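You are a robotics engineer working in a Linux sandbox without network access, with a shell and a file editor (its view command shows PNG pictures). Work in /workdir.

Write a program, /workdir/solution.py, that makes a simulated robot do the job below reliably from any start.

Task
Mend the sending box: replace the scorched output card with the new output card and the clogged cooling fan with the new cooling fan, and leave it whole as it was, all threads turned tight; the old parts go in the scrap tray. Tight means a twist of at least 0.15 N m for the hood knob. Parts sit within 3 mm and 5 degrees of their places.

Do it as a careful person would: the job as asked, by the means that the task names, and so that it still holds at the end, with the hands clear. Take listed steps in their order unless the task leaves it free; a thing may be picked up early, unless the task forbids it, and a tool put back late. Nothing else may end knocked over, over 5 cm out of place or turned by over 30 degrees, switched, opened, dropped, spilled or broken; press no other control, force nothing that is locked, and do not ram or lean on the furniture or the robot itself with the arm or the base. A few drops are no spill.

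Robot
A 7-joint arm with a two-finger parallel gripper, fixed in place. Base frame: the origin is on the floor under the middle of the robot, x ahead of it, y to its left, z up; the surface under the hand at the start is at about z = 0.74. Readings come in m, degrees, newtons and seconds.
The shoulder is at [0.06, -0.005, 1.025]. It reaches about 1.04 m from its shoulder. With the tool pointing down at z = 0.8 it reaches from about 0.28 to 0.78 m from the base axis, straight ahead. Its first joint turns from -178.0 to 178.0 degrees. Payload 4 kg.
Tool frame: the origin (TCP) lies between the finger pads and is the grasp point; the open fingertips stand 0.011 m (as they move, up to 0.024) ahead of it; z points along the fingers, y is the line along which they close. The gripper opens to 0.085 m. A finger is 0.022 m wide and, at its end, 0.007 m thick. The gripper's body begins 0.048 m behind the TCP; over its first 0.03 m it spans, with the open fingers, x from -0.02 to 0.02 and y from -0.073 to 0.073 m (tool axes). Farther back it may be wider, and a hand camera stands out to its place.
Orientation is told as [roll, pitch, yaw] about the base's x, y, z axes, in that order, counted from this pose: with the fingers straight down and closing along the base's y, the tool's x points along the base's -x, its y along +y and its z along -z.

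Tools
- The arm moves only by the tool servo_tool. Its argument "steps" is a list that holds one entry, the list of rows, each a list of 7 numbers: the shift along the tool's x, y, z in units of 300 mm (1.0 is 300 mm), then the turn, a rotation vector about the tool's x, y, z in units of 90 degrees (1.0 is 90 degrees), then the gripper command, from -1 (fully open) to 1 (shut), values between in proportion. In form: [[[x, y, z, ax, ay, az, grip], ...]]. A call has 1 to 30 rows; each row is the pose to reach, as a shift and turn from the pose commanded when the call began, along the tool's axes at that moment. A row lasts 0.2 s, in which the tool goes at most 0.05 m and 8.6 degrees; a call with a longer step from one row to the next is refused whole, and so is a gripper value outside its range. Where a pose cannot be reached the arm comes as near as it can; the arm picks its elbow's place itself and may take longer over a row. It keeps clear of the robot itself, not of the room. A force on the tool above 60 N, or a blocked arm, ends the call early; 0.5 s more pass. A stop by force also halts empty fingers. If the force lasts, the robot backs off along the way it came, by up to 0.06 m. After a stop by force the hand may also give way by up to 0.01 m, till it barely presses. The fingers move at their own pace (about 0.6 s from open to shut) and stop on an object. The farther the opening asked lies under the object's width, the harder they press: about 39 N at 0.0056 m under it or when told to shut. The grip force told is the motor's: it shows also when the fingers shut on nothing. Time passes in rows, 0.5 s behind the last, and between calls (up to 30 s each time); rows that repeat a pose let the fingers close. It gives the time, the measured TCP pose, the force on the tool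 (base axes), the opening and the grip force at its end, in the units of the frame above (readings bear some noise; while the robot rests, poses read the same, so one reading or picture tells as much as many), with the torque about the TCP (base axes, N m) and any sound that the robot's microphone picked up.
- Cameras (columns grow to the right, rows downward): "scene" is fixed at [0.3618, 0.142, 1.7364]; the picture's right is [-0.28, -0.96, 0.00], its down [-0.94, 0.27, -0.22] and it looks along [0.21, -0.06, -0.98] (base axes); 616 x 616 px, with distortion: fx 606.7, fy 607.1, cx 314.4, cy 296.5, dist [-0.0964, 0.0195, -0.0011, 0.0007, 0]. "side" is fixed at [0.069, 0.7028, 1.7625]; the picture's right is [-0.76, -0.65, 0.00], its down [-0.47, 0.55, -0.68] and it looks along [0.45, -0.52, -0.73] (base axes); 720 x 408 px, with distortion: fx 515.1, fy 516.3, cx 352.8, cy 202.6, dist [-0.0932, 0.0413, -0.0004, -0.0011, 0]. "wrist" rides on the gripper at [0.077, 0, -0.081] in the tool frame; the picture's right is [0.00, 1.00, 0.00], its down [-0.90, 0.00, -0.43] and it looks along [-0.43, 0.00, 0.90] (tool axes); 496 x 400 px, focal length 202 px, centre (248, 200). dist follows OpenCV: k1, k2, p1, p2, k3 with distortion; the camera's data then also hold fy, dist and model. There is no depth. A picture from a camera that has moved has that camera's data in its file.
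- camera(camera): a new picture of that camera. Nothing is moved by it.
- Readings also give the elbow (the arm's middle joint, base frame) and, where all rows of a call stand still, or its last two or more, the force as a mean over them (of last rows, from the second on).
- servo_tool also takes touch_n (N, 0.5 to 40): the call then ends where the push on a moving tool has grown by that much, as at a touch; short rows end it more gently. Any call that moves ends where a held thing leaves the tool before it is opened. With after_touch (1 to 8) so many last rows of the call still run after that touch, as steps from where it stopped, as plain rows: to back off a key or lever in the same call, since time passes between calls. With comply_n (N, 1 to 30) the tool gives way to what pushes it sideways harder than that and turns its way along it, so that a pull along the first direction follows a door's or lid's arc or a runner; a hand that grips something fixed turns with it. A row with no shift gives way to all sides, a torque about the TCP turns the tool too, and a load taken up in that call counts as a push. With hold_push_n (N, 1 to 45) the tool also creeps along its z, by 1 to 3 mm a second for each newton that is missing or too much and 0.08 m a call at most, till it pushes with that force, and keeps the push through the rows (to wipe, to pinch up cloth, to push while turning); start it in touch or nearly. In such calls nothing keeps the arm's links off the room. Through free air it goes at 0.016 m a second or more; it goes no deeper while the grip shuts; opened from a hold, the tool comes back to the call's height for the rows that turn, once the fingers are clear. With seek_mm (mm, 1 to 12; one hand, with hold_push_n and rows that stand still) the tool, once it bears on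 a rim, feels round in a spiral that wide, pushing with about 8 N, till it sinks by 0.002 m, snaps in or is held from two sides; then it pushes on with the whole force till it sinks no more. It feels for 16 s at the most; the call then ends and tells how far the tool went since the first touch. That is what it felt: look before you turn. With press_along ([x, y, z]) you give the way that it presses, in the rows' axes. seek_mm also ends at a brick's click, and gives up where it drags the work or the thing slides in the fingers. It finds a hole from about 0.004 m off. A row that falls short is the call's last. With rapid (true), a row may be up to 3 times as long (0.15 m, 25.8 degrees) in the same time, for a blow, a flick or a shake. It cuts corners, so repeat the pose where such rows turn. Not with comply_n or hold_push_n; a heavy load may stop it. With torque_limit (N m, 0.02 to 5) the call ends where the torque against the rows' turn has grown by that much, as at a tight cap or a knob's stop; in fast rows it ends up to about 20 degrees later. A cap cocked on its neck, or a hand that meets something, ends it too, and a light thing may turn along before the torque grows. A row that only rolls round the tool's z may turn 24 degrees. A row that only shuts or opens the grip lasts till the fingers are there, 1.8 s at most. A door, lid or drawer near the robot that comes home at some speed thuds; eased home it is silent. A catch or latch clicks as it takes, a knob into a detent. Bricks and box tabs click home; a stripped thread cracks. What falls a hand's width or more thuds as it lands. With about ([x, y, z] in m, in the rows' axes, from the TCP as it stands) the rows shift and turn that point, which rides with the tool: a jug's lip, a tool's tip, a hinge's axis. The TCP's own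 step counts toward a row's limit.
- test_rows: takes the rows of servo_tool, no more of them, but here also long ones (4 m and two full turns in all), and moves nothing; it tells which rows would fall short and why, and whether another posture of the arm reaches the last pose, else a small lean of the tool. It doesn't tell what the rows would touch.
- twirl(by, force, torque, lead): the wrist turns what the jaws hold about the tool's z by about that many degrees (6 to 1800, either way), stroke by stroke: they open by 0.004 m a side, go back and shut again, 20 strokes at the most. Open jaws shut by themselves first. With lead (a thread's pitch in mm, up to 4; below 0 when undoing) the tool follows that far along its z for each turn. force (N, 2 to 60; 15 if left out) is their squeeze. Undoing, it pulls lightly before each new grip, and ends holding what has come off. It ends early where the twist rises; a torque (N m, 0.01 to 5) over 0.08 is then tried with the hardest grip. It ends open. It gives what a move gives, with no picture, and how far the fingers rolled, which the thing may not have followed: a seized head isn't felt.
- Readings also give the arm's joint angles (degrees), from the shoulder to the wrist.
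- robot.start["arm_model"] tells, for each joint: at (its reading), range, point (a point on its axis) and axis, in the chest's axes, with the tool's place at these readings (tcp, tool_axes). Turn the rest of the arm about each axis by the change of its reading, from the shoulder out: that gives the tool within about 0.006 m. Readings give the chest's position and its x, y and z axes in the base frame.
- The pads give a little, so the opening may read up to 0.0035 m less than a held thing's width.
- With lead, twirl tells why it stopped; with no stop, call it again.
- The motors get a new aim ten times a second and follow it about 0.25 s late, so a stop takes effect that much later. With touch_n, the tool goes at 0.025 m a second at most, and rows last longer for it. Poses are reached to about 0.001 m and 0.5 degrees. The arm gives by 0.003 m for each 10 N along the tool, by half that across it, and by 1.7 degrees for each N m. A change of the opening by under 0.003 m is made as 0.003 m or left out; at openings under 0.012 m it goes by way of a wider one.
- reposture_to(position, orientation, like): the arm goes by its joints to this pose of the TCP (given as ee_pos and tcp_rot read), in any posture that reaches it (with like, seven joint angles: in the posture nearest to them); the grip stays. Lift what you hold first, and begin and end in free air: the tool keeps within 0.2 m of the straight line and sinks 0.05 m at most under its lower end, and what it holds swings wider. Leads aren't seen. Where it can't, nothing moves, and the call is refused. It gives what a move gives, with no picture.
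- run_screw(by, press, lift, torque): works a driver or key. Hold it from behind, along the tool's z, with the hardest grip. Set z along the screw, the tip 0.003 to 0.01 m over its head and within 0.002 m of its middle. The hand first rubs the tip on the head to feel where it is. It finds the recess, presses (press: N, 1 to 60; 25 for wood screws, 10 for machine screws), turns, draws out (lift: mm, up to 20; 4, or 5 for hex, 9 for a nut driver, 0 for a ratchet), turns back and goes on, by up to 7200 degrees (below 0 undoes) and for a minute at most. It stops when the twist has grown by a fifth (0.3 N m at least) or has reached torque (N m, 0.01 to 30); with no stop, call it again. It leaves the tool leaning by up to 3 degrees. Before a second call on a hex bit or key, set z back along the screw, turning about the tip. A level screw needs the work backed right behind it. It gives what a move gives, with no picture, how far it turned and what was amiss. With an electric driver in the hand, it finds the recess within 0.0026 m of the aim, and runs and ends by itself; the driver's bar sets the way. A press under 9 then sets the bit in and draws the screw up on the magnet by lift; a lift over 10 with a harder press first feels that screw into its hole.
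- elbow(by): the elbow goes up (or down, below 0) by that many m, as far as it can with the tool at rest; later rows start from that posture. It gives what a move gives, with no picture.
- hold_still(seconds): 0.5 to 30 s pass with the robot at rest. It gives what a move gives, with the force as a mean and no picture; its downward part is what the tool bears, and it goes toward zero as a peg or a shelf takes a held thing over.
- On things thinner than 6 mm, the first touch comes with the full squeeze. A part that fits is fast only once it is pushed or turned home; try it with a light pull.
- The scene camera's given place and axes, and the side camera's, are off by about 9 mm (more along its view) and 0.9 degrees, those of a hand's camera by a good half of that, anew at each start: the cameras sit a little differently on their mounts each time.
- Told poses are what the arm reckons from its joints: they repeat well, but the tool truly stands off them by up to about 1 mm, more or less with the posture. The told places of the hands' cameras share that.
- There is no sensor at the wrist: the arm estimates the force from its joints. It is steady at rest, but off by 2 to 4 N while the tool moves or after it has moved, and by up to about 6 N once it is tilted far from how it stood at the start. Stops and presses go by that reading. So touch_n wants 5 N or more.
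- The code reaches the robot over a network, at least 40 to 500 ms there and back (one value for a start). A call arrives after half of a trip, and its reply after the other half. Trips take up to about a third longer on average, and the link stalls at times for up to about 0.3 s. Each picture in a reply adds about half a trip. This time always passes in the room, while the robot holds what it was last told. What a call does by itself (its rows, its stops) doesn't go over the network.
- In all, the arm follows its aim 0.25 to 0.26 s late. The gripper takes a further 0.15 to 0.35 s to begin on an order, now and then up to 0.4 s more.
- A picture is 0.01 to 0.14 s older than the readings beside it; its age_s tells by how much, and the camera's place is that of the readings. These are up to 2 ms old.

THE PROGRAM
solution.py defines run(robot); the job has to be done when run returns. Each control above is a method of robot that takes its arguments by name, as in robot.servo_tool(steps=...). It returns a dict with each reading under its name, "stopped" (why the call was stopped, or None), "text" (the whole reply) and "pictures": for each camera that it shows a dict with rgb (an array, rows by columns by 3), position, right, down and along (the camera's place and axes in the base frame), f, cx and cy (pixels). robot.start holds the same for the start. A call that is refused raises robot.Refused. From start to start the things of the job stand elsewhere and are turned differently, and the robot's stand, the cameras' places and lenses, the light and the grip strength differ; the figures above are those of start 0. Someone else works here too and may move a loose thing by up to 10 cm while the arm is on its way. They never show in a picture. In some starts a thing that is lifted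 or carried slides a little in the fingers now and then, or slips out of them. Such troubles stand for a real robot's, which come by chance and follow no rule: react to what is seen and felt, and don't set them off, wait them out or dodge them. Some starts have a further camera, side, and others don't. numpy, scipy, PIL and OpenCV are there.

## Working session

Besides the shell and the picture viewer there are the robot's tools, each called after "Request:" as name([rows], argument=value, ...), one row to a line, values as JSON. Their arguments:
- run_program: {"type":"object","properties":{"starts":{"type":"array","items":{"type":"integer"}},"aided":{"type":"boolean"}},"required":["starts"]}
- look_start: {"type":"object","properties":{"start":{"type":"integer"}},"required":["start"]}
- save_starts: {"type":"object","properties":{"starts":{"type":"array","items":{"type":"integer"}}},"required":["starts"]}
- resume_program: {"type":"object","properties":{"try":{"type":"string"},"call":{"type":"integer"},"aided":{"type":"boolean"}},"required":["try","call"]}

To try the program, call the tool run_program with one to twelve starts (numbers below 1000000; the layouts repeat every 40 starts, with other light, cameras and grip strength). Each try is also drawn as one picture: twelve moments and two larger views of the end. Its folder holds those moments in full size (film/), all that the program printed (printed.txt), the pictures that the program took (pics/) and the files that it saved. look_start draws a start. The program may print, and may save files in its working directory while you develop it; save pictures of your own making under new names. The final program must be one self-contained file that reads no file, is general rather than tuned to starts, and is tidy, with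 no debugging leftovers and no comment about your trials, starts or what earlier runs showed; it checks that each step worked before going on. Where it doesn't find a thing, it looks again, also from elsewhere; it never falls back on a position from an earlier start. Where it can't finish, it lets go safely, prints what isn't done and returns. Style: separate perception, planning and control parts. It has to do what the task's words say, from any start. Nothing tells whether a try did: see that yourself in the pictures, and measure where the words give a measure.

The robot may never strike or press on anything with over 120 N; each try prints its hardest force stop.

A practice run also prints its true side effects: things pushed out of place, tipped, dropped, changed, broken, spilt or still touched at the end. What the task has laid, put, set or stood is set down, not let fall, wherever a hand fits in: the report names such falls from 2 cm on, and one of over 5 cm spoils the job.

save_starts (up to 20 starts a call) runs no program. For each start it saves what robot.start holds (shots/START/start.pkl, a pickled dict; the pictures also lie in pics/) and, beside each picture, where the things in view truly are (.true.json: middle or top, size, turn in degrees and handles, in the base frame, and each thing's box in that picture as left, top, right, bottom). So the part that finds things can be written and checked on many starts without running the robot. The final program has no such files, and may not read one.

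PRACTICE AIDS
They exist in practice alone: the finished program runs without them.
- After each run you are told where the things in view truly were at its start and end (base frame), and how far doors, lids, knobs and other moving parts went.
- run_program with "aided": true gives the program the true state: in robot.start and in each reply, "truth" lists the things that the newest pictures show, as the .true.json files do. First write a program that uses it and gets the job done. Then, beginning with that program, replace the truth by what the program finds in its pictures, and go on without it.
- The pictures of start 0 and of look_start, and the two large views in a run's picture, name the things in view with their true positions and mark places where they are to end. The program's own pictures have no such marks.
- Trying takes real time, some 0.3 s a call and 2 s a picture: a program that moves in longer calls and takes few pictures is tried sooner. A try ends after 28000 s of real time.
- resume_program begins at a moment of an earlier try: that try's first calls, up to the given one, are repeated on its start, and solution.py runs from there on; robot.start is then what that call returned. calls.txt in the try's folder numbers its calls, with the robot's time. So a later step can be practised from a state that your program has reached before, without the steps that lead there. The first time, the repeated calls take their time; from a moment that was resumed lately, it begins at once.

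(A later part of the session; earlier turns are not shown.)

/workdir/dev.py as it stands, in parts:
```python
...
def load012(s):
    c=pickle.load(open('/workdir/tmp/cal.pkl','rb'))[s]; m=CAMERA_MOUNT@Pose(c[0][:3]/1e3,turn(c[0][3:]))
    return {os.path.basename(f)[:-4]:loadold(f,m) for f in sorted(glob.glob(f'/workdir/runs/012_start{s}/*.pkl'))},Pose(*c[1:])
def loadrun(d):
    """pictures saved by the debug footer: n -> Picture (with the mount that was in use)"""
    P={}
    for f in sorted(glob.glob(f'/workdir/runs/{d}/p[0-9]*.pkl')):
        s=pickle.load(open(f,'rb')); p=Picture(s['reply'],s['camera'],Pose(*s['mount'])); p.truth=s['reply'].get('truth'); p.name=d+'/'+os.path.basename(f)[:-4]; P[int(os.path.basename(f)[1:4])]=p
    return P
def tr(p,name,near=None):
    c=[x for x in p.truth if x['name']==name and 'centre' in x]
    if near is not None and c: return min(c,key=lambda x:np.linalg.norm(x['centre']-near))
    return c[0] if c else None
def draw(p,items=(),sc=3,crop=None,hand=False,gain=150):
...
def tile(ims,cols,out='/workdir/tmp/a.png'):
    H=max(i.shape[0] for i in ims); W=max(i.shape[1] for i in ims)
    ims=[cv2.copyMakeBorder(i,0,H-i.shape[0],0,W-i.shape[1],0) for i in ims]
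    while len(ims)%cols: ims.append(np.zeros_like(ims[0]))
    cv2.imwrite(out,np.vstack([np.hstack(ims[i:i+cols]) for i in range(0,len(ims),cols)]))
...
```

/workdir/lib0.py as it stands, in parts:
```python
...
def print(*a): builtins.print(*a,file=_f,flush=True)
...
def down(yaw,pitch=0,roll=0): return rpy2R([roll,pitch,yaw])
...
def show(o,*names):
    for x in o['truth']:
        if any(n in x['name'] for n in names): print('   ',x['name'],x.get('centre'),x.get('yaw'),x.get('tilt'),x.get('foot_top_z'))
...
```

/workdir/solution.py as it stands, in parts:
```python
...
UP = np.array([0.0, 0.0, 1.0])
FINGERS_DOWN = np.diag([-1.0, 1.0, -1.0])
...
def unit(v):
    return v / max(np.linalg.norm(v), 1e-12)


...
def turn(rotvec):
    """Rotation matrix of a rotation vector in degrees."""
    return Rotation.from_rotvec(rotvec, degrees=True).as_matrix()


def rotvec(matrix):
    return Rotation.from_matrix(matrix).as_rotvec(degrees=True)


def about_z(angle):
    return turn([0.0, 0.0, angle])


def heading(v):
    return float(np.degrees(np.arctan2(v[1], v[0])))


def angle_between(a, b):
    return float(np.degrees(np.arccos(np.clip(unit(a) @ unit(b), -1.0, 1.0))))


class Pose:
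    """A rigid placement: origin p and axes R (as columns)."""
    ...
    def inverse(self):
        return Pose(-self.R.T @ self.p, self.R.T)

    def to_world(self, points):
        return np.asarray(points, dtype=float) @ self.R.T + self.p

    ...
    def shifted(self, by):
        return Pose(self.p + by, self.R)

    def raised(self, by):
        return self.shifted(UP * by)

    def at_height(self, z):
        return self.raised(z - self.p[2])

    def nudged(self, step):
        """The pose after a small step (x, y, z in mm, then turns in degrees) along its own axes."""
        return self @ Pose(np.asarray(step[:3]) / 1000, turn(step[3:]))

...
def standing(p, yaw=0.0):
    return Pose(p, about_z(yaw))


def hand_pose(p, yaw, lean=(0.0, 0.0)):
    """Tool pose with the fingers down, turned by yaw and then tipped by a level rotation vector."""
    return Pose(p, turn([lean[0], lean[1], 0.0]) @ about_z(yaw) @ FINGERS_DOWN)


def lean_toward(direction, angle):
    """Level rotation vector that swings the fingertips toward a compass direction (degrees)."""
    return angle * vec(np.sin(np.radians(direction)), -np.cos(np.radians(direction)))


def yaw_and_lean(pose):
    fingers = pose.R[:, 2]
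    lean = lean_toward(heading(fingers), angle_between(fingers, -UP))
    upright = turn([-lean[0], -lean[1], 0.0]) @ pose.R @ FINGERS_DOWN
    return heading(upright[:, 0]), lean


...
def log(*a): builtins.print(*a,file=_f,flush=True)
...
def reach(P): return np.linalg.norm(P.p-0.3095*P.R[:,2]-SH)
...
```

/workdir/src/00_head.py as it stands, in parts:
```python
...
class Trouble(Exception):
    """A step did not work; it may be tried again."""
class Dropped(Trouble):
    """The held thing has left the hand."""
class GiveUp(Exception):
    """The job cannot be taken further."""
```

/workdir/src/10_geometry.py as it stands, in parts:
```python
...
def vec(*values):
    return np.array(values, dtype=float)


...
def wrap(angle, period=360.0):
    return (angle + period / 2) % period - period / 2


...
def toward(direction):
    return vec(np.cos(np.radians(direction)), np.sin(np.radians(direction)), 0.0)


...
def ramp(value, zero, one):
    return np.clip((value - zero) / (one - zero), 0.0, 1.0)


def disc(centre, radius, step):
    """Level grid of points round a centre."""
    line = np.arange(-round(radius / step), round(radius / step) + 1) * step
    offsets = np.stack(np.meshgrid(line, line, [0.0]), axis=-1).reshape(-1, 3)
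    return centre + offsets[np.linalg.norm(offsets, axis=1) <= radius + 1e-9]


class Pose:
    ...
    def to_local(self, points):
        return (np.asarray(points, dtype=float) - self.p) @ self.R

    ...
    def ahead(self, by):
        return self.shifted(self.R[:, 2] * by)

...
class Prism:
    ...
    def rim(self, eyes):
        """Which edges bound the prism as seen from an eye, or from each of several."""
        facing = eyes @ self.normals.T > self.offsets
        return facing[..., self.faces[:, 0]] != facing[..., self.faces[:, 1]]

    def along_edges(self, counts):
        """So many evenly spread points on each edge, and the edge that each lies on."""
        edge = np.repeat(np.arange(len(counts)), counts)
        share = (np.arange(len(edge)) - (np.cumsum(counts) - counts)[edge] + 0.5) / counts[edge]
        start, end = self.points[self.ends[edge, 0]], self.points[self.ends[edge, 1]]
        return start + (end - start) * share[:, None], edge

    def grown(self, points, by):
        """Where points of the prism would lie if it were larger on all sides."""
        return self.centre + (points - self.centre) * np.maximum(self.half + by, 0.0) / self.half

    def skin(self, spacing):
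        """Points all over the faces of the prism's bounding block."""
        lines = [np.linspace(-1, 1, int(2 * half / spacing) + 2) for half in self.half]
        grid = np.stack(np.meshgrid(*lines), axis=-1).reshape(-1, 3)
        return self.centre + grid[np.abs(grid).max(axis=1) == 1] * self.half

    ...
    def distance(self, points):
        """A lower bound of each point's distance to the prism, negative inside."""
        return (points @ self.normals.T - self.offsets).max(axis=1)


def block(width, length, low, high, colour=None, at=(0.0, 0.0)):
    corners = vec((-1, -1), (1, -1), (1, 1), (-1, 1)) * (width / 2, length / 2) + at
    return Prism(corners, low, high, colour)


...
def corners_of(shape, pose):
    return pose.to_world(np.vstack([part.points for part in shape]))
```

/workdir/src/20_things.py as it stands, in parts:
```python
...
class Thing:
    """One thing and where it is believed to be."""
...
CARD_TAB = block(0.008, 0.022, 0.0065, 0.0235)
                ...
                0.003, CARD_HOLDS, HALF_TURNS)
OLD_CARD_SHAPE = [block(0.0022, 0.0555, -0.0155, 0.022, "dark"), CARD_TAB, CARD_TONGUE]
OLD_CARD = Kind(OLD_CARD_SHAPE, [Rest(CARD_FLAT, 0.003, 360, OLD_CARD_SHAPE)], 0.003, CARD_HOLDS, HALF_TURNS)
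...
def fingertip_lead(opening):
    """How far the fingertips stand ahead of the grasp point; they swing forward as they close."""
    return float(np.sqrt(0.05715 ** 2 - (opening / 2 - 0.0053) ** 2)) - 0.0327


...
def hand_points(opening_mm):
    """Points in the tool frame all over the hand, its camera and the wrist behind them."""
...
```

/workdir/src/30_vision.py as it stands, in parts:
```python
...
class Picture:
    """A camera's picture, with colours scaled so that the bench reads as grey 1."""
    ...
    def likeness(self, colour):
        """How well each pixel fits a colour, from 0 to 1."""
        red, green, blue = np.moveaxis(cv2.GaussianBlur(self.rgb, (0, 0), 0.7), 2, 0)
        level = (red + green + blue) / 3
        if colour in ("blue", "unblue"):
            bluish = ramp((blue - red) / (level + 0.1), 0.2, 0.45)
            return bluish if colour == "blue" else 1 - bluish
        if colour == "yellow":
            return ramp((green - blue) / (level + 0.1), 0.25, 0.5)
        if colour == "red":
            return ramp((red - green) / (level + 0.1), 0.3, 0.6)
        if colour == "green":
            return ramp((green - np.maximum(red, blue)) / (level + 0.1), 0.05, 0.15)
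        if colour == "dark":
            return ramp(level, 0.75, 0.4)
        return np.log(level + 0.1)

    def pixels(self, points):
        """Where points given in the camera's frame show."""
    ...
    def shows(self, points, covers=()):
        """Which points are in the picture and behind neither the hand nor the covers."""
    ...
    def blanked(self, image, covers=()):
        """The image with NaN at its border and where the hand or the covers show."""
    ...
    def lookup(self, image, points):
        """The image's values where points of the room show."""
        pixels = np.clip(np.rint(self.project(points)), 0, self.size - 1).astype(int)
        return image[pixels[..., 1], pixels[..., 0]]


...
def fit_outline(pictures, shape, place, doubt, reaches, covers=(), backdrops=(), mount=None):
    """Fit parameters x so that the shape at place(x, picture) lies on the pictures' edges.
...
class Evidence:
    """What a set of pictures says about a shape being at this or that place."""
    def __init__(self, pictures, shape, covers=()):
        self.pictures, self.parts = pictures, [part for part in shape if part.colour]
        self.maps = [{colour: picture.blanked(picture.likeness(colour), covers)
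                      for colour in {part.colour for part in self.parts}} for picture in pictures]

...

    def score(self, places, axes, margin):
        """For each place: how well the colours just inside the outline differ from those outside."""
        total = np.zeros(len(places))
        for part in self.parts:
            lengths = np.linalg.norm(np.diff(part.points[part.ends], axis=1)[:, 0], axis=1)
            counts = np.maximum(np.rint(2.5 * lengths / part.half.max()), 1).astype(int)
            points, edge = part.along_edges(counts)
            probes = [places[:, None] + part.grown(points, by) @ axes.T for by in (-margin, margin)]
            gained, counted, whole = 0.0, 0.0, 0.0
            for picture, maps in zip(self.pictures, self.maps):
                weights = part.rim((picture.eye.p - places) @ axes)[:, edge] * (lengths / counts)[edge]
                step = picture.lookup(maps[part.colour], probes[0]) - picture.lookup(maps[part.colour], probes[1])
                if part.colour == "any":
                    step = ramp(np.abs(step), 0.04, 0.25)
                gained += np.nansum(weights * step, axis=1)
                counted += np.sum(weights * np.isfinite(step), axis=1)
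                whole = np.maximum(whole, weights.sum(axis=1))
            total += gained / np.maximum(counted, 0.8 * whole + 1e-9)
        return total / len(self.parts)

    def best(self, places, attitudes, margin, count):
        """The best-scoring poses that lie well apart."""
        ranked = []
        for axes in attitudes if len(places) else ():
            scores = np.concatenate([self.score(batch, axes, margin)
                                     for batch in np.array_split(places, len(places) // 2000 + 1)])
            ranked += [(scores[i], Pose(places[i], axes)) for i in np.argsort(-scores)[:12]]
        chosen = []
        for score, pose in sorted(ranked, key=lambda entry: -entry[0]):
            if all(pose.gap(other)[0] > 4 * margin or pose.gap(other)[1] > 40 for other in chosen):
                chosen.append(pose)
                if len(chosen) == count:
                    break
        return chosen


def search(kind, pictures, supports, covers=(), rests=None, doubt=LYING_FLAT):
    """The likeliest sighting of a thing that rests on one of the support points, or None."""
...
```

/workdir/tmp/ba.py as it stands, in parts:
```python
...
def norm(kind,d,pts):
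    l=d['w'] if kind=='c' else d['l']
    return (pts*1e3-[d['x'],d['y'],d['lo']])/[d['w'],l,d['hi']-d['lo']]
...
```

```bash
cd /workdir && cat > tmp/t9.py <<'EOF'
exec(open('/workdir/dev.py').read())
ims=[]
for s in (1,9,11,12):
    P,B=load012(s); V=[P[k] for k in ('01_cal','03_cal','05_cal','09_survey','10_survey')]
    T={t['name']:t for p in V for t in p.truth if 'centre' in t}
    items=[]
    for nm,kind,rests in (('cooling fan',NEW_FAN,None),('output card',NEW_CARD,None),('scrap tray',TRAY,None),('module puller',PULLER,None)):
        t0=time.time(); sup=disc(B.p,0.45,kind.grain); sup=sup[B.to_local(sup)[:,0]<0.21]
        sg=search(kind,V,sup,[(CLOSED_SHAPE,B)],rests)
        t=T[nm]; print(s,nm,'%.2f %.2f'%(sg.score,sg.support),((sg.pose.p-t['centre'])*1e3).round(1),'%.1f tilt %.1f'%(wrap(sg.pose.yaw-t['yaw']-90,180),sg.pose.tilt),'%.1fs'%(time.time()-t0))
        items.append((kind.rests[0].shape,sg.pose))
    ims.append(draw(P['09_survey'],items,2))
    for key,kind,nm in (('knobparked',KNOB,'hood knob'),('hoodparked',HOOD,'sending box hood'),('21_open',BOX,'sending box'),('26_tray',OLD_CARD,'scorched output card'),('_tray',OLD_FAN,'clogged cooling fan'),('11_fan',NEW_FAN,'cooling fan'),('13_card',NEW_CARD,'output card')):
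        p=[v for k,v in P.items() if k.endswith(key)][-1]; t=tr(p,nm,p.tool.p)
        if t is None: print('   ',key,'no truth'); continue
        t0=time.time(); sg=search(kind,[p],disc(vec(*t['centre'][:2],0.7437 if 'tray' in key else 0.7397)+[0.011,0.007,0],0.11,kind.grain))
        print('   ',key,'none' if sg is None else ('%.2f %.2f'%(sg.score,sg.support),((sg.pose.p-t['centre'])*1e3).round(1),'%.1f tilt %.1f (%s)'%(wrap(sg.pose.yaw-t['yaw']-90),sg.pose.tilt,t['tilt'])),'%.1fs'%(time.time()-t0))
tile(ims,2)
EOF
python3 tmp/t9.py
```

```text
1 cooling fan 0.76 0.97 [ 0.   1.  -0.9] -0.3 tilt 0.6 10.2s
1 output card 0.30 0.78 [-0.4  1.2 -0.8] 1.4 tilt 0.7 1.0s
1 scrap tray 1.00 0.56 [ -0.1   4.9 -15.5] 0.0 tilt 1.0 1.2s
1 module puller 0.93 0.33 [ -3.8   0.4 -32.8] 89.7 tilt 0.1 1.1s
    knobparked ('1.00 0.97', array([-0.3,  0.3, -0.9]), '0.5 tilt 0.1 (0)') 0.1s
    hoodparked ('0.97 1.00', array([  0.3,   1.6, -40.8]), '0.3 tilt 0.2 (0)') 0.3s
    21_open ('0.82 0.92', array([ -0.6,   1.3, -48.5]), '0.0 tilt 0.0 (0)') 2.1s
    26_tray ('0.50 0.57', array([ 42.6, -62. ,  -0.3]), '91.4 tilt 85.0 (84)') 0.6s
    _tray ('0.96 0.42', array([-68.2,  65.9,  -0.3]), '81.7 tilt 0.1 (0)') 0.8s
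    11_fan ('0.54 0.97', array([-0. ,  0.5, -0.3]), '179.9 tilt 0.2 (0)') 0.6s
    13_card ('0.56 1.00', array([ 0.2,  0.1, -0. ]), '-179.9 tilt 0.5 (1)') 0.2s
9 cooling fan 0.80 1.00 [ 1.5 -0.9 -1.1] 0.1 tilt 0.3 10.2s
9 output card 0.34 0.77 [ 0.5  1.4 -0.5] -0.7 tilt 0.2 1.4s
9 scrap tray 1.00 0.55 [  0.6  -0.3 -13.8] -0.6 tilt 0.1 1.2s
9 module puller 0.94 0.36 [ -2.2  -1.6 -32.9] -89.9 tilt 0.2 1.1s
    knobparked ('1.00 0.73', array([ 0.5, -0.9, -0.6]), '2.1 tilt 0.0 (0)') 0.1s
    hoodparked ('0.97 0.98', array([  0.8,  -0.9, -39.7]), '-0.3 tilt 0.4 (0)') 0.3s
    21_open ('0.75 0.93', array([  1.5,  -1. , -48.5]), '-0.1 tilt 0.3 (0)') 1.9s
    26_tray ('0.35 0.56', array([45.4, 32.2, -0.3]), '180.0 tilt 85.0 (84)') 0.7s
    _tray ('0.84 0.90', array([-0.3, -0.9, -0.1]), '0.4 tilt 0.5 (0)') 0.8s
    11_fan ('0.88 1.00', array([ 1.2, -0.6, -0.5]), '179.9 tilt 0.2 (0)') 0.3s
    13_card ('0.32 0.85', array([ 0.6,  1.3, -0.1]), '0.1 tilt 0.2 (1)') 0.2s
11 cooling fan 0.78 1.00 [-0.   0.5 -0.6] 0.1 tilt 0.1 9.9s
11 output card 0.62 0.86 [ 0.2 -0.8 -0.7] -0.1 tilt 0.1 2.2s
11 scrap tray 1.00 0.60 [ -1.3   2.5 -14.9] -0.4 tilt 1.1 1.4s
11 module puller 0.93 0.41 [ -1.3  -3.  -32.7] 89.9 tilt 0.2 1.1s
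    knobparked ('1.00 0.77', array([-0.6,  1.1, -0.7]), '136.4 tilt 0.0 (0)') 0.1s
    hoodparked ('0.97 0.97', array([  0.9,   0.1, -40.3]), '0.0 tilt 0.2 (0)') 0.2s
    21_open ('0.74 0.89', array([ -0.2,  -0.3, -48.6]), '-0.0 tilt 0.1 (0)') 2.0s
    26_tray ('0.58 0.62', array([-20.9,  67.8,  -0.3]), '-89.7 tilt 85.0 (84)') 0.6s
    _tray ('0.92 0.33', array([-64.3, -16.4,  -0.4]), '77.7 tilt 0.0 (0)') 0.9s
    11_fan ('0.84 1.00', array([ 0.5,  0.4, -0.1]), '0.1 tilt 0.4 (0)') 0.3s
    13_card ('0.44 0.88', array([-0.5,  1.8, -0.1]), '-0.2 tilt 0.2 (1)') 0.2s
12 cooling fan 0.87 1.00 [0.2 0.5 1. ] -0.0 tilt 0.3 17.9s
12 output card 0.56 0.55 [ 263.2 -423.4    0.2] 26.0 tilt 0.0 2.3s
12 scrap tray 1.00 0.66 [  1.1   3.3 -14.6] -0.4 tilt 1.8 1.0s
12 module puller 0.90 0.33 [  1.4   2.1 -30.6] -89.7 tilt 0.1 1.0s
    knobparked ('1.00 0.93', array([-0.2,  1. , -0.8]), '-179.3 tilt 0.0 (0)') 0.1s
    hoodparked ('0.97 0.99', array([  0. ,  -0. , -39.4]), '0.0 tilt 0.4 (0)') 0.3s
    21_open ('0.58 0.88', array([  0.7,   0.9, -48.1]), '-0.1 tilt 0.2 (0)') 2.2s
    26_tray ('0.36 0.74', array([13.8, -2.1, -0. ]), '87.6 tilt 85.0 (84)') 0.4s
    _tray ('1.00 0.94', array([-0.7, -0.2,  0. ]), '0.1 tilt 0.8 (0)') 0.8s
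    11_fan ('0.76 1.00', array([-0.2,  0.1, -0.2]), '179.9 tilt 0.1 (0)') 0.3s
    13_card ('0.28 0.67', array([-0.2, -0.5, -0.1]), '-178.3 tilt 0.2 (1)') 0.2s
```

```bash
cd /workdir && python3 - <<'EOF'
s=open('src/30_vision.py').read()
a=s.index('    def score(self, places, axes, margin):'); b=s.index('    def best(self, places')
s=s[:a]+'''    def score(self, places, axes, margin):
        """For each place: how well the colours just inside the outline differ from those outside."""
        total = np.zeros(len(places))
        for part in self.parts:
            lengths = np.linalg.norm(np.diff(part.points[part.ends], axis=1)[:, 0], axis=1)
            counts = np.maximum(np.rint(2.5 * lengths / part.half.max()), 1).astype(int)
            points, edge = part.along_edges(counts)
            inner, outer = part.grown(points, -margin), part.grown(points, margin)
            lengths = (lengths / counts)[edge]
            for other in self.blank_parts:
                lengths = lengths * (other.distance(inner) > 0.001)
            inner, outer = places[:, None] + inner @ axes.T, places[:, None] + outer @ axes.T
            gained, counted, whole = 0.0, 0.0, 0.0
            for picture, maps in zip(self.pictures, self.maps):
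                eyes = (picture.eye.p - places) @ axes
                breadth = np.abs(eyes) @ (part.half.prod() / part.half) / np.linalg.norm(eyes, axis=1) / part.half.max()
                weights = part.rim(eyes)[:, edge] * lengths * np.clip(breadth / margin - 0.7, 0.1, 1.0)[:, None]
                step = picture.lookup(maps[part.colour], inner) - picture.lookup(maps[part.colour], outer)
                if part.colour == "any":
                    step = ramp(np.abs(step), 0.04, 0.25)
                gained += np.nansum(weights * step, axis=1)
                counted += np.sum(weights * np.isfinite(step), axis=1)
                whole = np.maximum(whole, weights.sum(axis=1))
            total += gained / np.maximum(counted, 0.8 * whole + 1e-9)
        return total / len(self.parts)

'''+s[b:]
s=s.replace('''        self.pictures, self.parts = pictures, [part for part in shape if part.colour]
''','''        self.pictures = pictures
        self.parts = [part for part in shape if part.colour]
        self.blank_parts = [part for part in shape if part is CARD_TAB]
''')
s=s.replace('''            return ramp(level, 0.75, 0.4)
''','''            return ramp(level, 0.75, 0.4)
        if colour == "sooty":
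            return ramp(level, 0.8, 0.55) * ramp((red - green) / (level + 0.1), 0.7, 0.45)
''')
open('src/30_vision.py','w').write(s)
s=open('src/20_things.py').read()
s=s.replace('OLD_CARD_SHAPE = [block(0.0022, 0.0555, -0.0155, 0.022, "dark")','OLD_CARD_SHAPE = [block(0.0022, 0.0555, -0.0155, 0.022, "sooty")')
open('src/20_things.py','w').write(s)
EOF
sed -i "s/(('cooling fan',NEW_FAN,None),('output card',NEW_CARD,None),('scrap tray',TRAY,None),('module puller',PULLER,None))/(('output card',NEW_CARD,None),)/; s/(('knobparked',KNOB,'hood knob'),('hoodparked',HOOD,'sending box hood'),('21_open',BOX,'sending box'),/(/" tmp/t9.py; python3 tmp/t9.py
```

```text
1 output card 0.57 0.77 [-0.4  1.2 -0.8] 1.4 tilt 0.7 1.0s
    26_tray ('0.97 0.92', array([ 0.1,  1.6, -0.2]), '-179.7 tilt 85.0 (84)') 0.4s
    _tray ('0.96 0.42', array([-68.2,  65.9,  -0.3]), '81.7 tilt 0.1 (0)') 0.8s
    11_fan ('0.54 0.97', array([-0. ,  0.5, -0.3]), '179.9 tilt 0.2 (0)') 0.5s
    13_card ('0.69 1.00', array([ 0.2,  0.1, -0. ]), '-179.9 tilt 0.5 (1)') 0.2s
9 output card 0.66 0.53 [ 240.1 -257.7    0. ] -33.1 tilt 0.0 1.2s
    26_tray ('0.95 0.94', array([ 0.1, -0.7, -0. ]), '-177.9 tilt 85.0 (84)') 0.4s
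    _tray ('0.84 0.90', array([-0.3, -0.9, -0.1]), '0.4 tilt 0.5 (0)') 0.8s
    11_fan ('0.88 1.00', array([ 1.2, -0.6, -0.5]), '179.9 tilt 0.2 (0)') 0.3s
    13_card ('0.40 0.85', array([ 0.6,  1.3, -0.1]), '0.1 tilt 0.2 (1)') 0.2s
11 output card 0.75 0.86 [ 0.2 -0.8 -0.7] -0.1 tilt 0.1 1.3s
    26_tray ('0.90 1.00', array([ 0.1,  0.2, -0.3]), '179.7 tilt 85.0 (84)') 0.3s
    _tray ('0.92 0.33', array([-64.3, -16.4,  -0.4]), '77.7 tilt 0.0 (0)') 0.8s
    11_fan ('0.84 1.00', array([ 0.5,  0.4, -0.1]), '0.1 tilt 0.4 (0)') 0.3s
    13_card ('0.49 0.88', array([-0.5,  1.8, -0.1]), '-0.2 tilt 0.2 (1)') 0.2s
12 output card 0.59 0.83 [-1.4  1.7  0.5] 1.5 tilt 0.3 2.2s
    26_tray ('0.56 0.94', array([ 0.6,  1.1, -0.1]), '0.8 tilt 84.9 (84)') 0.2s
    _tray ('1.00 0.94', array([-0.7, -0.2,  0. ]), '0.1 tilt 0.8 (0)') 0.7s
    11_fan ('0.76 1.00', array([-0.2,  0.1, -0.2]), '179.9 tilt 0.1 (0)') 0.3s
    13_card ('0.33 0.67', array([-0.2, -0.5, -0.1]), '-178.3 tilt 0.2 (1)') 0.1s
```

```bash
cd /workdir && cat > src/35_scene.py <<'EOF'
# ======================================================================
# Perception: questions about the scene
# ======================================================================

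def calibrate(pictures, box):
    """The hand camera's true place on its mount and the closed box's fit, from views all round it."""
    fit = fit_outline(pictures, CLOSED_SHAPE, lambda x, _: box.nudged([*x[:3], 0, 0, x[3]]),
                      (10, 10, 3, 3, 6, 6, 6, 1, 1, 1), (28, 18, 12, 7, 4, 2, 2),
                      mount=lambda x: CAMERA_MOUNT.nudged(x[4:]))
    mount = CAMERA_MOUNT.nudged(fit.x[4:])
    for picture in pictures:
        picture.eye = picture.tool @ mount
    return mount, fit


def colour_share(pictures, colour, points, covers=()):
    """How much of a colour shows at these points, over all pictures; NaN if they are hidden."""
    values = np.concatenate([picture.lookup(picture.likeness(colour), points)[picture.shows(points, covers)]
                             for picture in pictures])
    return float(values.mean()) if len(values) else np.nan


def card_blueness(pictures, pose):
    """How much of a standing card's board, below and beside the tab, is still blue."""
    board = vec(*[(0, y, z) for y in np.linspace(-0.02, 0.02, 9) for z in (-0.008, -0.004, 0.0)])
    return colour_share(pictures, "blue", pose.to_world(board), [([CARD_TAB], pose)])


def plain_bench(pictures, points):
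    """For each point of the bench's level: how surely some picture shows bare bench there."""
    plain = []
    for picture in pictures:
        odd = np.max([picture.likeness(colour) for colour in ("blue", "yellow", "red")], axis=0)
        odd = np.maximum(odd, ramp(picture.rgb.mean(axis=2), 0.45, 0.3))
        plain.append(np.nan_to_num(picture.lookup(picture.blanked(1 - odd), points), nan=0.0))
    return np.max(plain, axis=0)


def bench_edge(pictures, centre, directions):
    """The bench's edge that lies in about one of these directions: (outward normal, offset) or None."""
    images = [picture.blanked(picture.likeness("any")) for picture in pictures]
    out, along = np.meshgrid(np.arange(0.12, 0.5, 0.004), np.linspace(-0.25, 0.25, 40), indexing="ij")
    strongest, edge = 0.08, None
    for direction in directions:
        normal = toward(direction)
        points = centre + out[..., None] * normal + along[..., None] * toward(direction + 90)
        levels = np.concatenate([picture.lookup(image, points) for picture, image in zip(pictures, images)], axis=1)
        for distance, steps in zip(out[1:-1, 0], levels[2:] - levels[:-2]):
            steps = steps[np.isfinite(steps)]
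            if len(steps) > 25 and abs(np.median(steps)) > strongest:
                strongest, edge = abs(np.median(steps)), (normal, normal @ centre + distance)
    return edge


def shape_in_hand(kind, held):
    """The shape to look for in the hand. A card held by its tab shows end on."""
    if kind is NEW_CARD and abs(held.R[1, 0]) > 0.7:
        return CARD_END_ON, about_z(0 if held.R[0, 1] > 0 else 180)
    return kind.shape, UPRIGHT


def pose_in_hand(kind, picture, held, backdrops=()):
    """Refit a held thing's pose in the tool frame; it can slide and pivot between the pads."""
    shape, flip = shape_in_hand(kind, held)
    held = Pose(held.p, held.R @ flip)

    def refit(start, doubt, reaches):
        fit = fit_outline([picture], shape, lambda x, _: picture.tool @ start.nudged(x), doubt, reaches,
                          backdrops=backdrops)
        return fit._replace(pose=start.nudged(fit.x))

    best = refit(held, (1.0, 0.3, 0.7, 0.3, 1.5, 0.3), (3, 2, 2))
    if best.support < 0.9:
        evidence = Evidence([picture], shape, backdrops)
        slides = disc(np.zeros(3), 0.012, 0.0015)[:, [0, 2, 1]]
        attitudes = [picture.tool.R @ turn([0, pivot, 0]) @ held.R for pivot in range(-36, 37, 4)]
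        for pose in [picture.tool @ held] + evidence.best(picture.tool.to_world(held.p + slides), attitudes, 0.002, 3):
            fit = refit(picture.tool.inverse() @ pose, (3, 0.3, 3, 0.3, 6, 0.3), (6, 4, 2, 2))
            if fit.support > best.support + 0.08:
                best = fit
    return best._replace(pose=Pose(best.pose.p, best.pose.R @ flip))


EOF
cat > src/40_planning.py <<'EOF'
# ======================================================================
# Planning
# ======================================================================

class Reach:
    """What the arm can reach, reckoned with its elbow up."""

    def __init__(self, start):
        model = start["arm_model"]
        shoulder, elbow, wrist, tcp = (vec(*p) for p in (*model["point"][1:6:2], model["tcp"]))
        self.shoulder = vec(*start["chest position"]) + shoulder
        self.upper, self.fore = np.linalg.norm(elbow - shoulder), np.linalg.norm(wrist - elbow)
        self.hand = np.linalg.norm(tcp - wrist)
        self.longest = self.upper + self.fore - 0.012

    def bearing(self, point):
        return heading(point - self.shoulder)

    def _to_wrist(self, tool):
        return tool.ahead(-self.hand).p - self.shoulder

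    def wrist_angles(self, tool):
        """How far the wrist bends, and how far its last joint is from the middle of its range."""
        line = self._to_wrist(tool)
        span = min(np.linalg.norm(line), self.longest)
        along = (span ** 2 + self.upper ** 2 - self.fore ** 2) / (2 * span)
        upward = unit(UP - unit(line) * unit(line)[2])
        forearm = unit(line) * (span - along) - upward * np.sqrt(max(self.upper ** 2 - along ** 2, 0.0))
        return (angle_between(forearm, tool.R[:, 2]),
                angle_between(np.cross(tool.R[:, 2], forearm), tool.R[:, 1]))

    def allows(self, tool):
        bend, roll = self.wrist_angles(tool)
        return np.linalg.norm(self._to_wrist(tool)) <= self.longest and 12 < bend < 112 and roll < 150

    def nearest(self, tool):
        """The pose itself, or drawn level toward the shoulder until it is in reach."""
        line = self._to_wrist(tool)
        excess = np.hypot(*line[:2]) - np.sqrt(max(self.longest ** 2 - line[2] ** 2, 0.01))
        return tool.shifted(-max(excess, 0.0) * unit(line * (1, 1, 0)))

    def glide(self, start, goal, step, roll=0.0):
        """Poses from start to goal, turning the way that keeps the last joint (now at roll) in range."""
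        (yaw, lean), (goal_yaw, goal_lean) = yaw_and_lean(start), yaw_and_lean(goal)
        swing = wrap(goal_yaw - yaw)
        if abs(swing) > 10 or start.gap(goal)[0] > 0.05:
            middle = self.bearing(start.p) + 180
            goal_middle = middle + wrap(self.bearing(goal.p) + 180 - middle)
            swing = goal_middle + wrap(goal_yaw - goal_middle) - (middle + roll + wrap(yaw - middle - roll))
        count = int(np.ceil(max(1, start.gap(goal)[0] / step, (abs(swing) + np.linalg.norm(goal_lean - lean)) / 8)))
        return [hand_pose(start.p + (goal.p - start.p) * t, yaw + swing * t, lean + (goal_lean - lean) * t)
                for t in np.arange(1, count + 1) / count]


class Bench:
    """The work bench and what is believed to stand on it."""

    LEAFLET_GAP, LEAFLET_SLOPE, LOOSE_HEIGHT = 0.175, 0.5, 0.072

    def __init__(self):
        self.level = BENCH_LEVEL
        self.box, self.hood, self.knob = Thing("box", BOX), Thing("hood", HOOD), Thing("hood knob", KNOB)
        self.new_card, self.old_card = Thing("new card", NEW_CARD), Thing("scorched card", OLD_CARD)
        self.new_fan, self.old_fan = Thing("new fan", NEW_FAN), Thing("clogged fan", OLD_FAN)
        self.sound_card, self.holder = Thing("sound card", NEW_CARD), Thing("spares holder", HOLDER)
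        self.tray, self.puller = Thing("scrap tray", TRAY), Thing("module puller", PULLER)
        self.things = [value for value in vars(self).values() if isinstance(value, Thing)]
        self.seats = {}
        self.front = None       # frame at the box as first seen, x pointing away from the robot
        self.edges = []

    def place_box(self, pose):
        self.box.pose = pose
        for thing, seat in self.seats.items():
            thing.pose = pose @ seat

    def seat(self, thing, seat):
        self.seats[thing] = seat
        thing.pose = self.box.pose @ seat

    def solids(self, but=()):
        return [(thing.kind.shape, thing.pose) for thing in self.things if thing.pose is not None and thing not in but]

    def on_bench(self, points, margin=0.0):
        """Which points lie inside the bench's edges and in front of the leaflet."""
        inside = self.front.to_local(points)[:, 0] < self.LEAFLET_GAP + 0.03 - margin
        for normal, offset in self.edges:
            inside &= points @ normal < offset - margin
        return inside

    def _leaflet_room(self, points):
        """Distance to the slanted plane behind the box that the hand stays in front of."""
        loose = [self.front.to_local(thing.pose.p)[0] + 0.025 for thing in self.things if thing.pose is not None]
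        local = self.front.to_local(points)
        room = max([self.LEAFLET_GAP, *loose]) + self.LEAFLET_SLOPE * local[:, 2] - local[:, 0]
        return room.min() / np.hypot(1, self.LEAFLET_SLOPE)

    def room(self, points, but=()):
        """The least distance from the points to anything on the bench."""
        least = 1.0 if self.front is None else self._leaflet_room(points)
        points = points[points[:, 2] < self.level + 0.2]
        for shape, pose in self.solids(but):
            local = pose.to_local(points)
            local = local[np.abs(local).max(axis=1) < 0.16]
            if len(local):
                least = min(least, *(part.distance(local).min() for part in shape))
        return least


def plan_route(bench, reach, start, goal, points, step, roll):
    """Poses that lead up, across and down again, with the points (tool frame) clear of everything."""
    for height in np.arange(min(start.p[2], goal.p[2]), 1.1, 0.01):
        first, last = (reach.nearest(pose.at_height(max(height, pose.p[2]))) for pose in (start, goal))
        across = reach.glide(first, last, step, roll)
        swept = (pose.to_world(points) for pose in [first, last, *across])
        if all(at[:, 2].min() > bench.level + bench.LOOSE_HEIGHT and bench.room(at) > 0.012 for at in swept):
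            break
    rise = reach.glide(start, start.at_height(first.p[2]), 0.02) if first.p[2] > start.p[2] + 1e-4 else []
    sink = reach.glide(goal.at_height(last.p[2]), goal, 0.02) if last.p[2] > goal.p[2] + 1e-4 else []
    legs = [[reach.nearest(pose) for pose in leg] for leg in (rise, across, sink) if leg]
    return [pose for leg in legs for pose in leg + leg[-1:]]


def view_poses(reach, point, swings=(-50, 50), height=0.10):
    """Tool poses from which the hand camera looks at a point from several sides."""
    return [reach.nearest(hand_pose(point + UP * height, reach.bearing(point) + 180 + swing)) for swing in swings]


# How to move a thing: the tool's pose when it grips, the hold, and the pose that the thing is to get.
Move = namedtuple("Move", "tool hold goal")
APPROACH = 0.045


def open_width(hold):
    return hold.width + 2 * hold.room


def grips_on(kind):
    """All the ways to grip a thing: (dislike, hold, the tool's pose in the thing's frame)."""
    for hold in kind.holds:
        for side, lean, (rank, depth) in itertools.product((-90, 90), hold.leans, enumerate(hold.depths)):
            tool = hand_pose((0, 0, hold.pivot), hold.across + side, lean_toward(hold.across + 90, lean))
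            yield hold.cost + 6 * rank, hold, tool.ahead(depth - fingertip_lead(hold.width))


def hand_fits(bench, reach, thing, tool, hold):
    """Whether the hand can come to this pose, close or open there, and lift."""
    if not (reach.allows(tool) and reach.allows(tool.raised(0.025))):
        return False
    for opening, back in ((hold.width, 0.0), (open_width(hold), 0.0), (open_width(hold), 0.02),
                          (open_width(hold), APPROACH)):
        points = tool.ahead(-back).to_world(hand_points(round(1000 * opening)))
        if points[:, 2].min() < bench.level + 0.0008 or bench.room(points, [thing]) < 0.002:
            return False
    return True


def plan_move(bench, reach, thing, goals):
    """The best way to take a thing to one of the goals, each a (dislike, pose); None if there is none."""
    options = []
    for (cost, hold, grip), symmetry in itertools.product(grips_on(thing.kind), thing.kind.turns):
        pose = thing.pose @ Pose(R=symmetry)
        pick = pose @ grip
        pick_lean = angle_between(pick.R[:, 2], -UP)
        for goal_cost, goal in goals if pick_lean < 62 else ():
            place = goal @ grip
            place_lean = angle_between(place.R[:, 2], -UP)
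            if place_lean < 62:
                dislike = cost + goal_cost + (pick_lean + place_lean) / 2 + 0.1 * abs(pose.tilt - thing.pose.tilt)
                dislike += 0.02 * abs(wrap(yaw_and_lean(pick)[0] - reach.bearing(pick.p) - 180))
                options.append((dislike, pick, place, hold, goal, pose))
    fits = functools.lru_cache(maxsize=None)(lambda tool, hold: hand_fits(bench, reach, thing, tool, hold))
    for _, pick, place, hold, goal, pose in sorted(options, key=lambda option: option[0]):
        if fits(pick, hold) and fits(place, hold):
            thing.pose = pose
            return Move(pick, hold, goal)
    return None


def free_places(bench, reach, thing, pictures, wish, yaws):
    """Goals on bare bench for a thing to stand on, the nearest to the wished point first."""
    shape, height = thing.kind.shape, thing.kind.rests[0].height
    half = shape[0].half[:2] + 0.004
    foot = vec(*[(x, y, 0) for x in np.linspace(-half[0], half[0], 9) for y in np.linspace(-half[1], half[1], 9)])
    poses = [standing(p, yaw) for p in disc(wish, 0.3, 0.0125) for yaw in yaws
             if 0.33 < np.hypot(*(p - reach.shoulder)[:2]) < 0.66]
    feet = np.array([pose.to_world(foot) for pose in poses])
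    points = feet.reshape(-1, 3)
    cost = 300 * np.linalg.norm(feet.mean(axis=1) - wish, axis=1)
    cost += 600 * (1 - plain_bench(pictures, points)).reshape(len(poses), -1).mean(axis=1)
    cost += 2000 * (~bench.on_bench(points)).reshape(len(poses), -1).mean(axis=1)
    for other in bench.things:
        if other.pose is not None and other is not thing:
            local = other.pose.to_local(points * (1, 1, 0) + UP * other.pose.p[2])
            gap = np.min([part.distance(local * (1, 1, 0) + UP * part.centre[2]) for part in other.kind.shape], axis=0)
            gap = gap.reshape(len(poses), -1).min(axis=1)
            wanted = 0.014 if other is bench.tray and thing is bench.hood else 0.045
            cost += 60 * ramp(gap, wanted, 0.008) + 1000 * (gap < 0.008)
    return [(cost[i], poses[i].raised(height)) for i in np.argsort(cost)[:12] if cost[i] < 400]


def tray_places(bench, thing):
    """Goals in the scrap tray, away from its walls and from what lies in it."""
    others = [other.pose.p for other in (bench.old_card, bench.old_fan)
              if other is not thing and other.pose is not None]
    goals = []
    for x, side, yaw in itertools.product((-0.04, 0.04), (-1, 1), (0, 180)):
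        if thing is bench.old_card:
            pose = Pose((x, side * 0.012, 0), turn([side * 25, 0, 0]) @ about_z(90 + yaw))
        else:
            pose = Pose((x, 0, 0), about_z(90 + yaw))
        pose = bench.tray.pose @ pose.raised(TRAY_FLOOR - corners_of(thing.kind.shape, pose)[:, 2].min())
        crowding = sum(100 * ramp(np.linalg.norm((pose.p - other)[:2]), 0.08, 0.03) for other in others)
        goals.append((crowding, pose))
    return goals


EOF
cat > src/50_control.py <<'EOF'
# ======================================================================
# Control
# ======================================================================

class Arm:
    """Moves the tool by poses in the base frame and watches over what it holds."""

    GIVE = 0.0003       # m that the arm yields for each N along the tool

    def __init__(self, robot):
        self.robot = robot
        self.mount = CAMERA_MOUNT
        self.opening = robot.start["width"]
        self.holding = None     # width of the held thing
        self._read(robot.start)
        self._forget_aim()

    def _read(self, reply):
        self.reply = reply
        self.pose = Pose(reply["ee_pos"],
                         Rotation.from_euler("xyz", reply["tcp_rot"], degrees=True).as_matrix() @ FINGERS_DOWN)
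        self.force = vec(*reply["ft_force"])
        self.stopped = reply["stopped"] or ""
        if self.holding and ("left the tool" in self.stopped or reply["width"] < self.holding - 0.0055):
            self.holding = None
            self._forget_aim()
            raise Dropped("the held thing slipped out of the fingers")

    def _forget_aim(self):
        """Rows count from the commanded pose, which is not told: start to estimate it anew."""
        self.aim, self._readings = self.pose, 0

    def _refine_aim(self):
        self._readings += 1
        gain = max(1 / self._readings, 0.12)
        self.aim = Pose(self.aim.p + gain * (self.pose.p - self.aim.p),
                        turn(gain * rotvec(self.pose.R @ self.aim.R.T)) @ self.aim.R)

    @property
    def roll(self):
        return self.reply["joint angles"][6]

    def heard(self, sound):
        return any(line.startswith("heard") and sound in line for line in self.reply["text"].splitlines())

    def follow(self, poses, **options):
        """Go through the poses, one a row. Returns False if the robot stopped on the way."""
        grip = float(np.clip(1 - 2 * self.opening / FULL_OPENING, -1, 1))
        while poses:
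            steps = [self.aim.inverse() @ pose for pose in poses[:30]]
            steps = steps[:1] + list(itertools.takewhile(lambda step: np.linalg.norm(rotvec(step.R)) < 165, steps[1:]))
            rows = [[*map(float, step.p / 0.3), *map(float, rotvec(step.R) / 90), grip] for step in steps]
            start, self.aim, poses = self.aim, poses[len(rows) - 1], poses[len(rows):]
            self._read(self.robot.servo_tool(steps=[rows], **options))
            if self.stopped:
                line = unit(self.aim.p - start.p)
                self.aim = self.aim.shifted(line * (line @ (self.pose.p - self.aim.p)))
                if "touch_n" not in options or self.aim.gap(self.pose)[0] > 0.003:
                    self._forget_aim()
                return False
        return True

    def travel(self, poses):
        """Go through poses in free air and come to rest at the last."""
        if not self.follow([*poses, poses[-1]]):
            raise Trouble("the arm was stopped: " + self.stopped)
        distance, angle = self.pose.gap(self.aim)
        if distance > 0.004 or angle > 2:
            self._forget_aim()
            raise Trouble("the arm fell short of its goal")
        self._refine_aim()

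    def line_to(self, goal, step):
        start = self.aim
        distance, angle = start.gap(goal)
        count = int(np.ceil(max(1, distance / step, angle / 4)))
        swing = rotvec(goal.R @ start.R.T)
        return [Pose(start.p + (goal.p - start.p) * t, turn(swing * t) @ start.R) for t in np.arange(1, count + 1) / count]

    def move(self, goal, step=0.01):
        self.travel(self.line_to(goal, step))

    def feel(self, goal, step=0.002, force=6):
        """Move straight toward the goal until something is touched. Returns whether it was."""
        return not self.follow(self.line_to(goal, step), touch_n=force)

    def set_opening(self, opening):
        self.opening, self.holding = opening, None
        self.follow([self.aim] * 2)

    def close_on(self, width):
        """Shut the fingers. Returns whether they stopped on something of that width."""
        self.set_opening(0.0)
        if -0.004 < self.reply["width"] - width < 0.003:
            self.holding = width
        return self.holding is not None

    def twirl(self, **options):
        self.holding = None
        self._read(self.robot.twirl(**options))
        self._forget_aim()
        self.opening = 0.0 if self.reply["grip_force"] > 5 else self.reply["width"]

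    def look(self, camera="wrist"):
        return Picture(self.robot.camera(camera=camera), camera, self.mount)


EOF
cat > src/60_job.py <<'EOF'
# ======================================================================
# The job
# ======================================================================

def believable(sighting):
    return sighting is not None and sighting.score > 0.4 and sighting.support > 0.55


def nearest_alike(pose, former, turns):
    """Of the poses that look the same, the one that is turned least from the former."""
    return min((pose @ Pose(R=symmetry) for symmetry in turns), key=lambda other: other.gap(former)[1])


class Hand:
    """Looks for things, takes them and sets them down."""

    def __init__(self, robot):
        self.arm, self.reach, self.bench = Arm(robot), Reach(robot.start), Bench()
        self.thing = None       # what is held
        self.held = None        # its pose in the tool frame
        self.hold = None

    # ---- moving about

    def go(self, goal, opening=None):
        """Take the tool to a pose by a route that is clear of everything."""
        arm, step = self.arm, 0.04
        widest = max(arm.reply["width"], opening or 0.0)
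        points = hand_points(int(np.clip(round(1000 * widest), 0, 85)))[::2]
        if self.thing:
            load = np.vstack([part.skin(0.006) for part in self.thing.kind.shape])
            points, step = np.vstack([points, self.held.to_world(load)]), 0.025
        elif opening is not None:
            arm.opening = opening
        arm.travel(plan_route(self.bench, self.reach, arm.aim, goal, points, step, arm.roll))

    def look_from(self, poses):
        pictures = []
        if self.arm.aim.gap(poses[-1])[1] < self.arm.aim.gap(poses[0])[1]:
            poses = poses[::-1]
        for pose in poses:
            self.go(pose, FULL_OPENING)
            pictures.append(self.arm.look())
        return pictures

    def overview(self, shift=(0.0, 0.0)):
        """Pictures of the whole work area from high up."""
        front = self.bench.front
        stations = ((-0.13, 0.17, 150), (-0.07, 0.02, 215), (-0.13, -0.20, 160))
        return self.look_from([self.reach.nearest(hand_pose(front.to_world((x + shift[0], y + shift[1], 0.27)),
                                                            front.yaw + yaw)) for x, y, yaw in stations])

    # ---- finding things

    def covers(self, thing):
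        """Known things that may hide this one or be taken for it."""
        bench = self.bench
        others = [bench.hood, bench.box, bench.sound_card, bench.new_card, bench.new_fan, bench.old_card, bench.old_fan]
        return [(other.kind.shape, other.pose) for other in others if other is not thing and other.pose is not None]

    def seek(self, thing, pictures, centre, radius, rests=None):
        supports = disc(centre * (1, 1, 0) + UP * self.bench.level, radius, thing.kind.grain)
        return search(thing.kind, pictures, supports[self.bench.on_bench(supports)], self.covers(thing), rests)

    def measure_box(self, pictures):
        """Bring the box's pose up to date. Returns whether it was near where it was believed."""
        bench = self.bench
        closed = bench.hood in bench.seats
        shape = BOX_SHAPE
        covers = [(thing.kind.shape, thing.pose) for thing in bench.seats]
        if closed:
            shape, covers = [part for part in CLOSED_SHAPE if part.colour != "yellow" or bench.knob in bench.seats], []
        if self.thing:
            covers.append((self.thing.kind.shape, pictures[-1].tool @ self.held))
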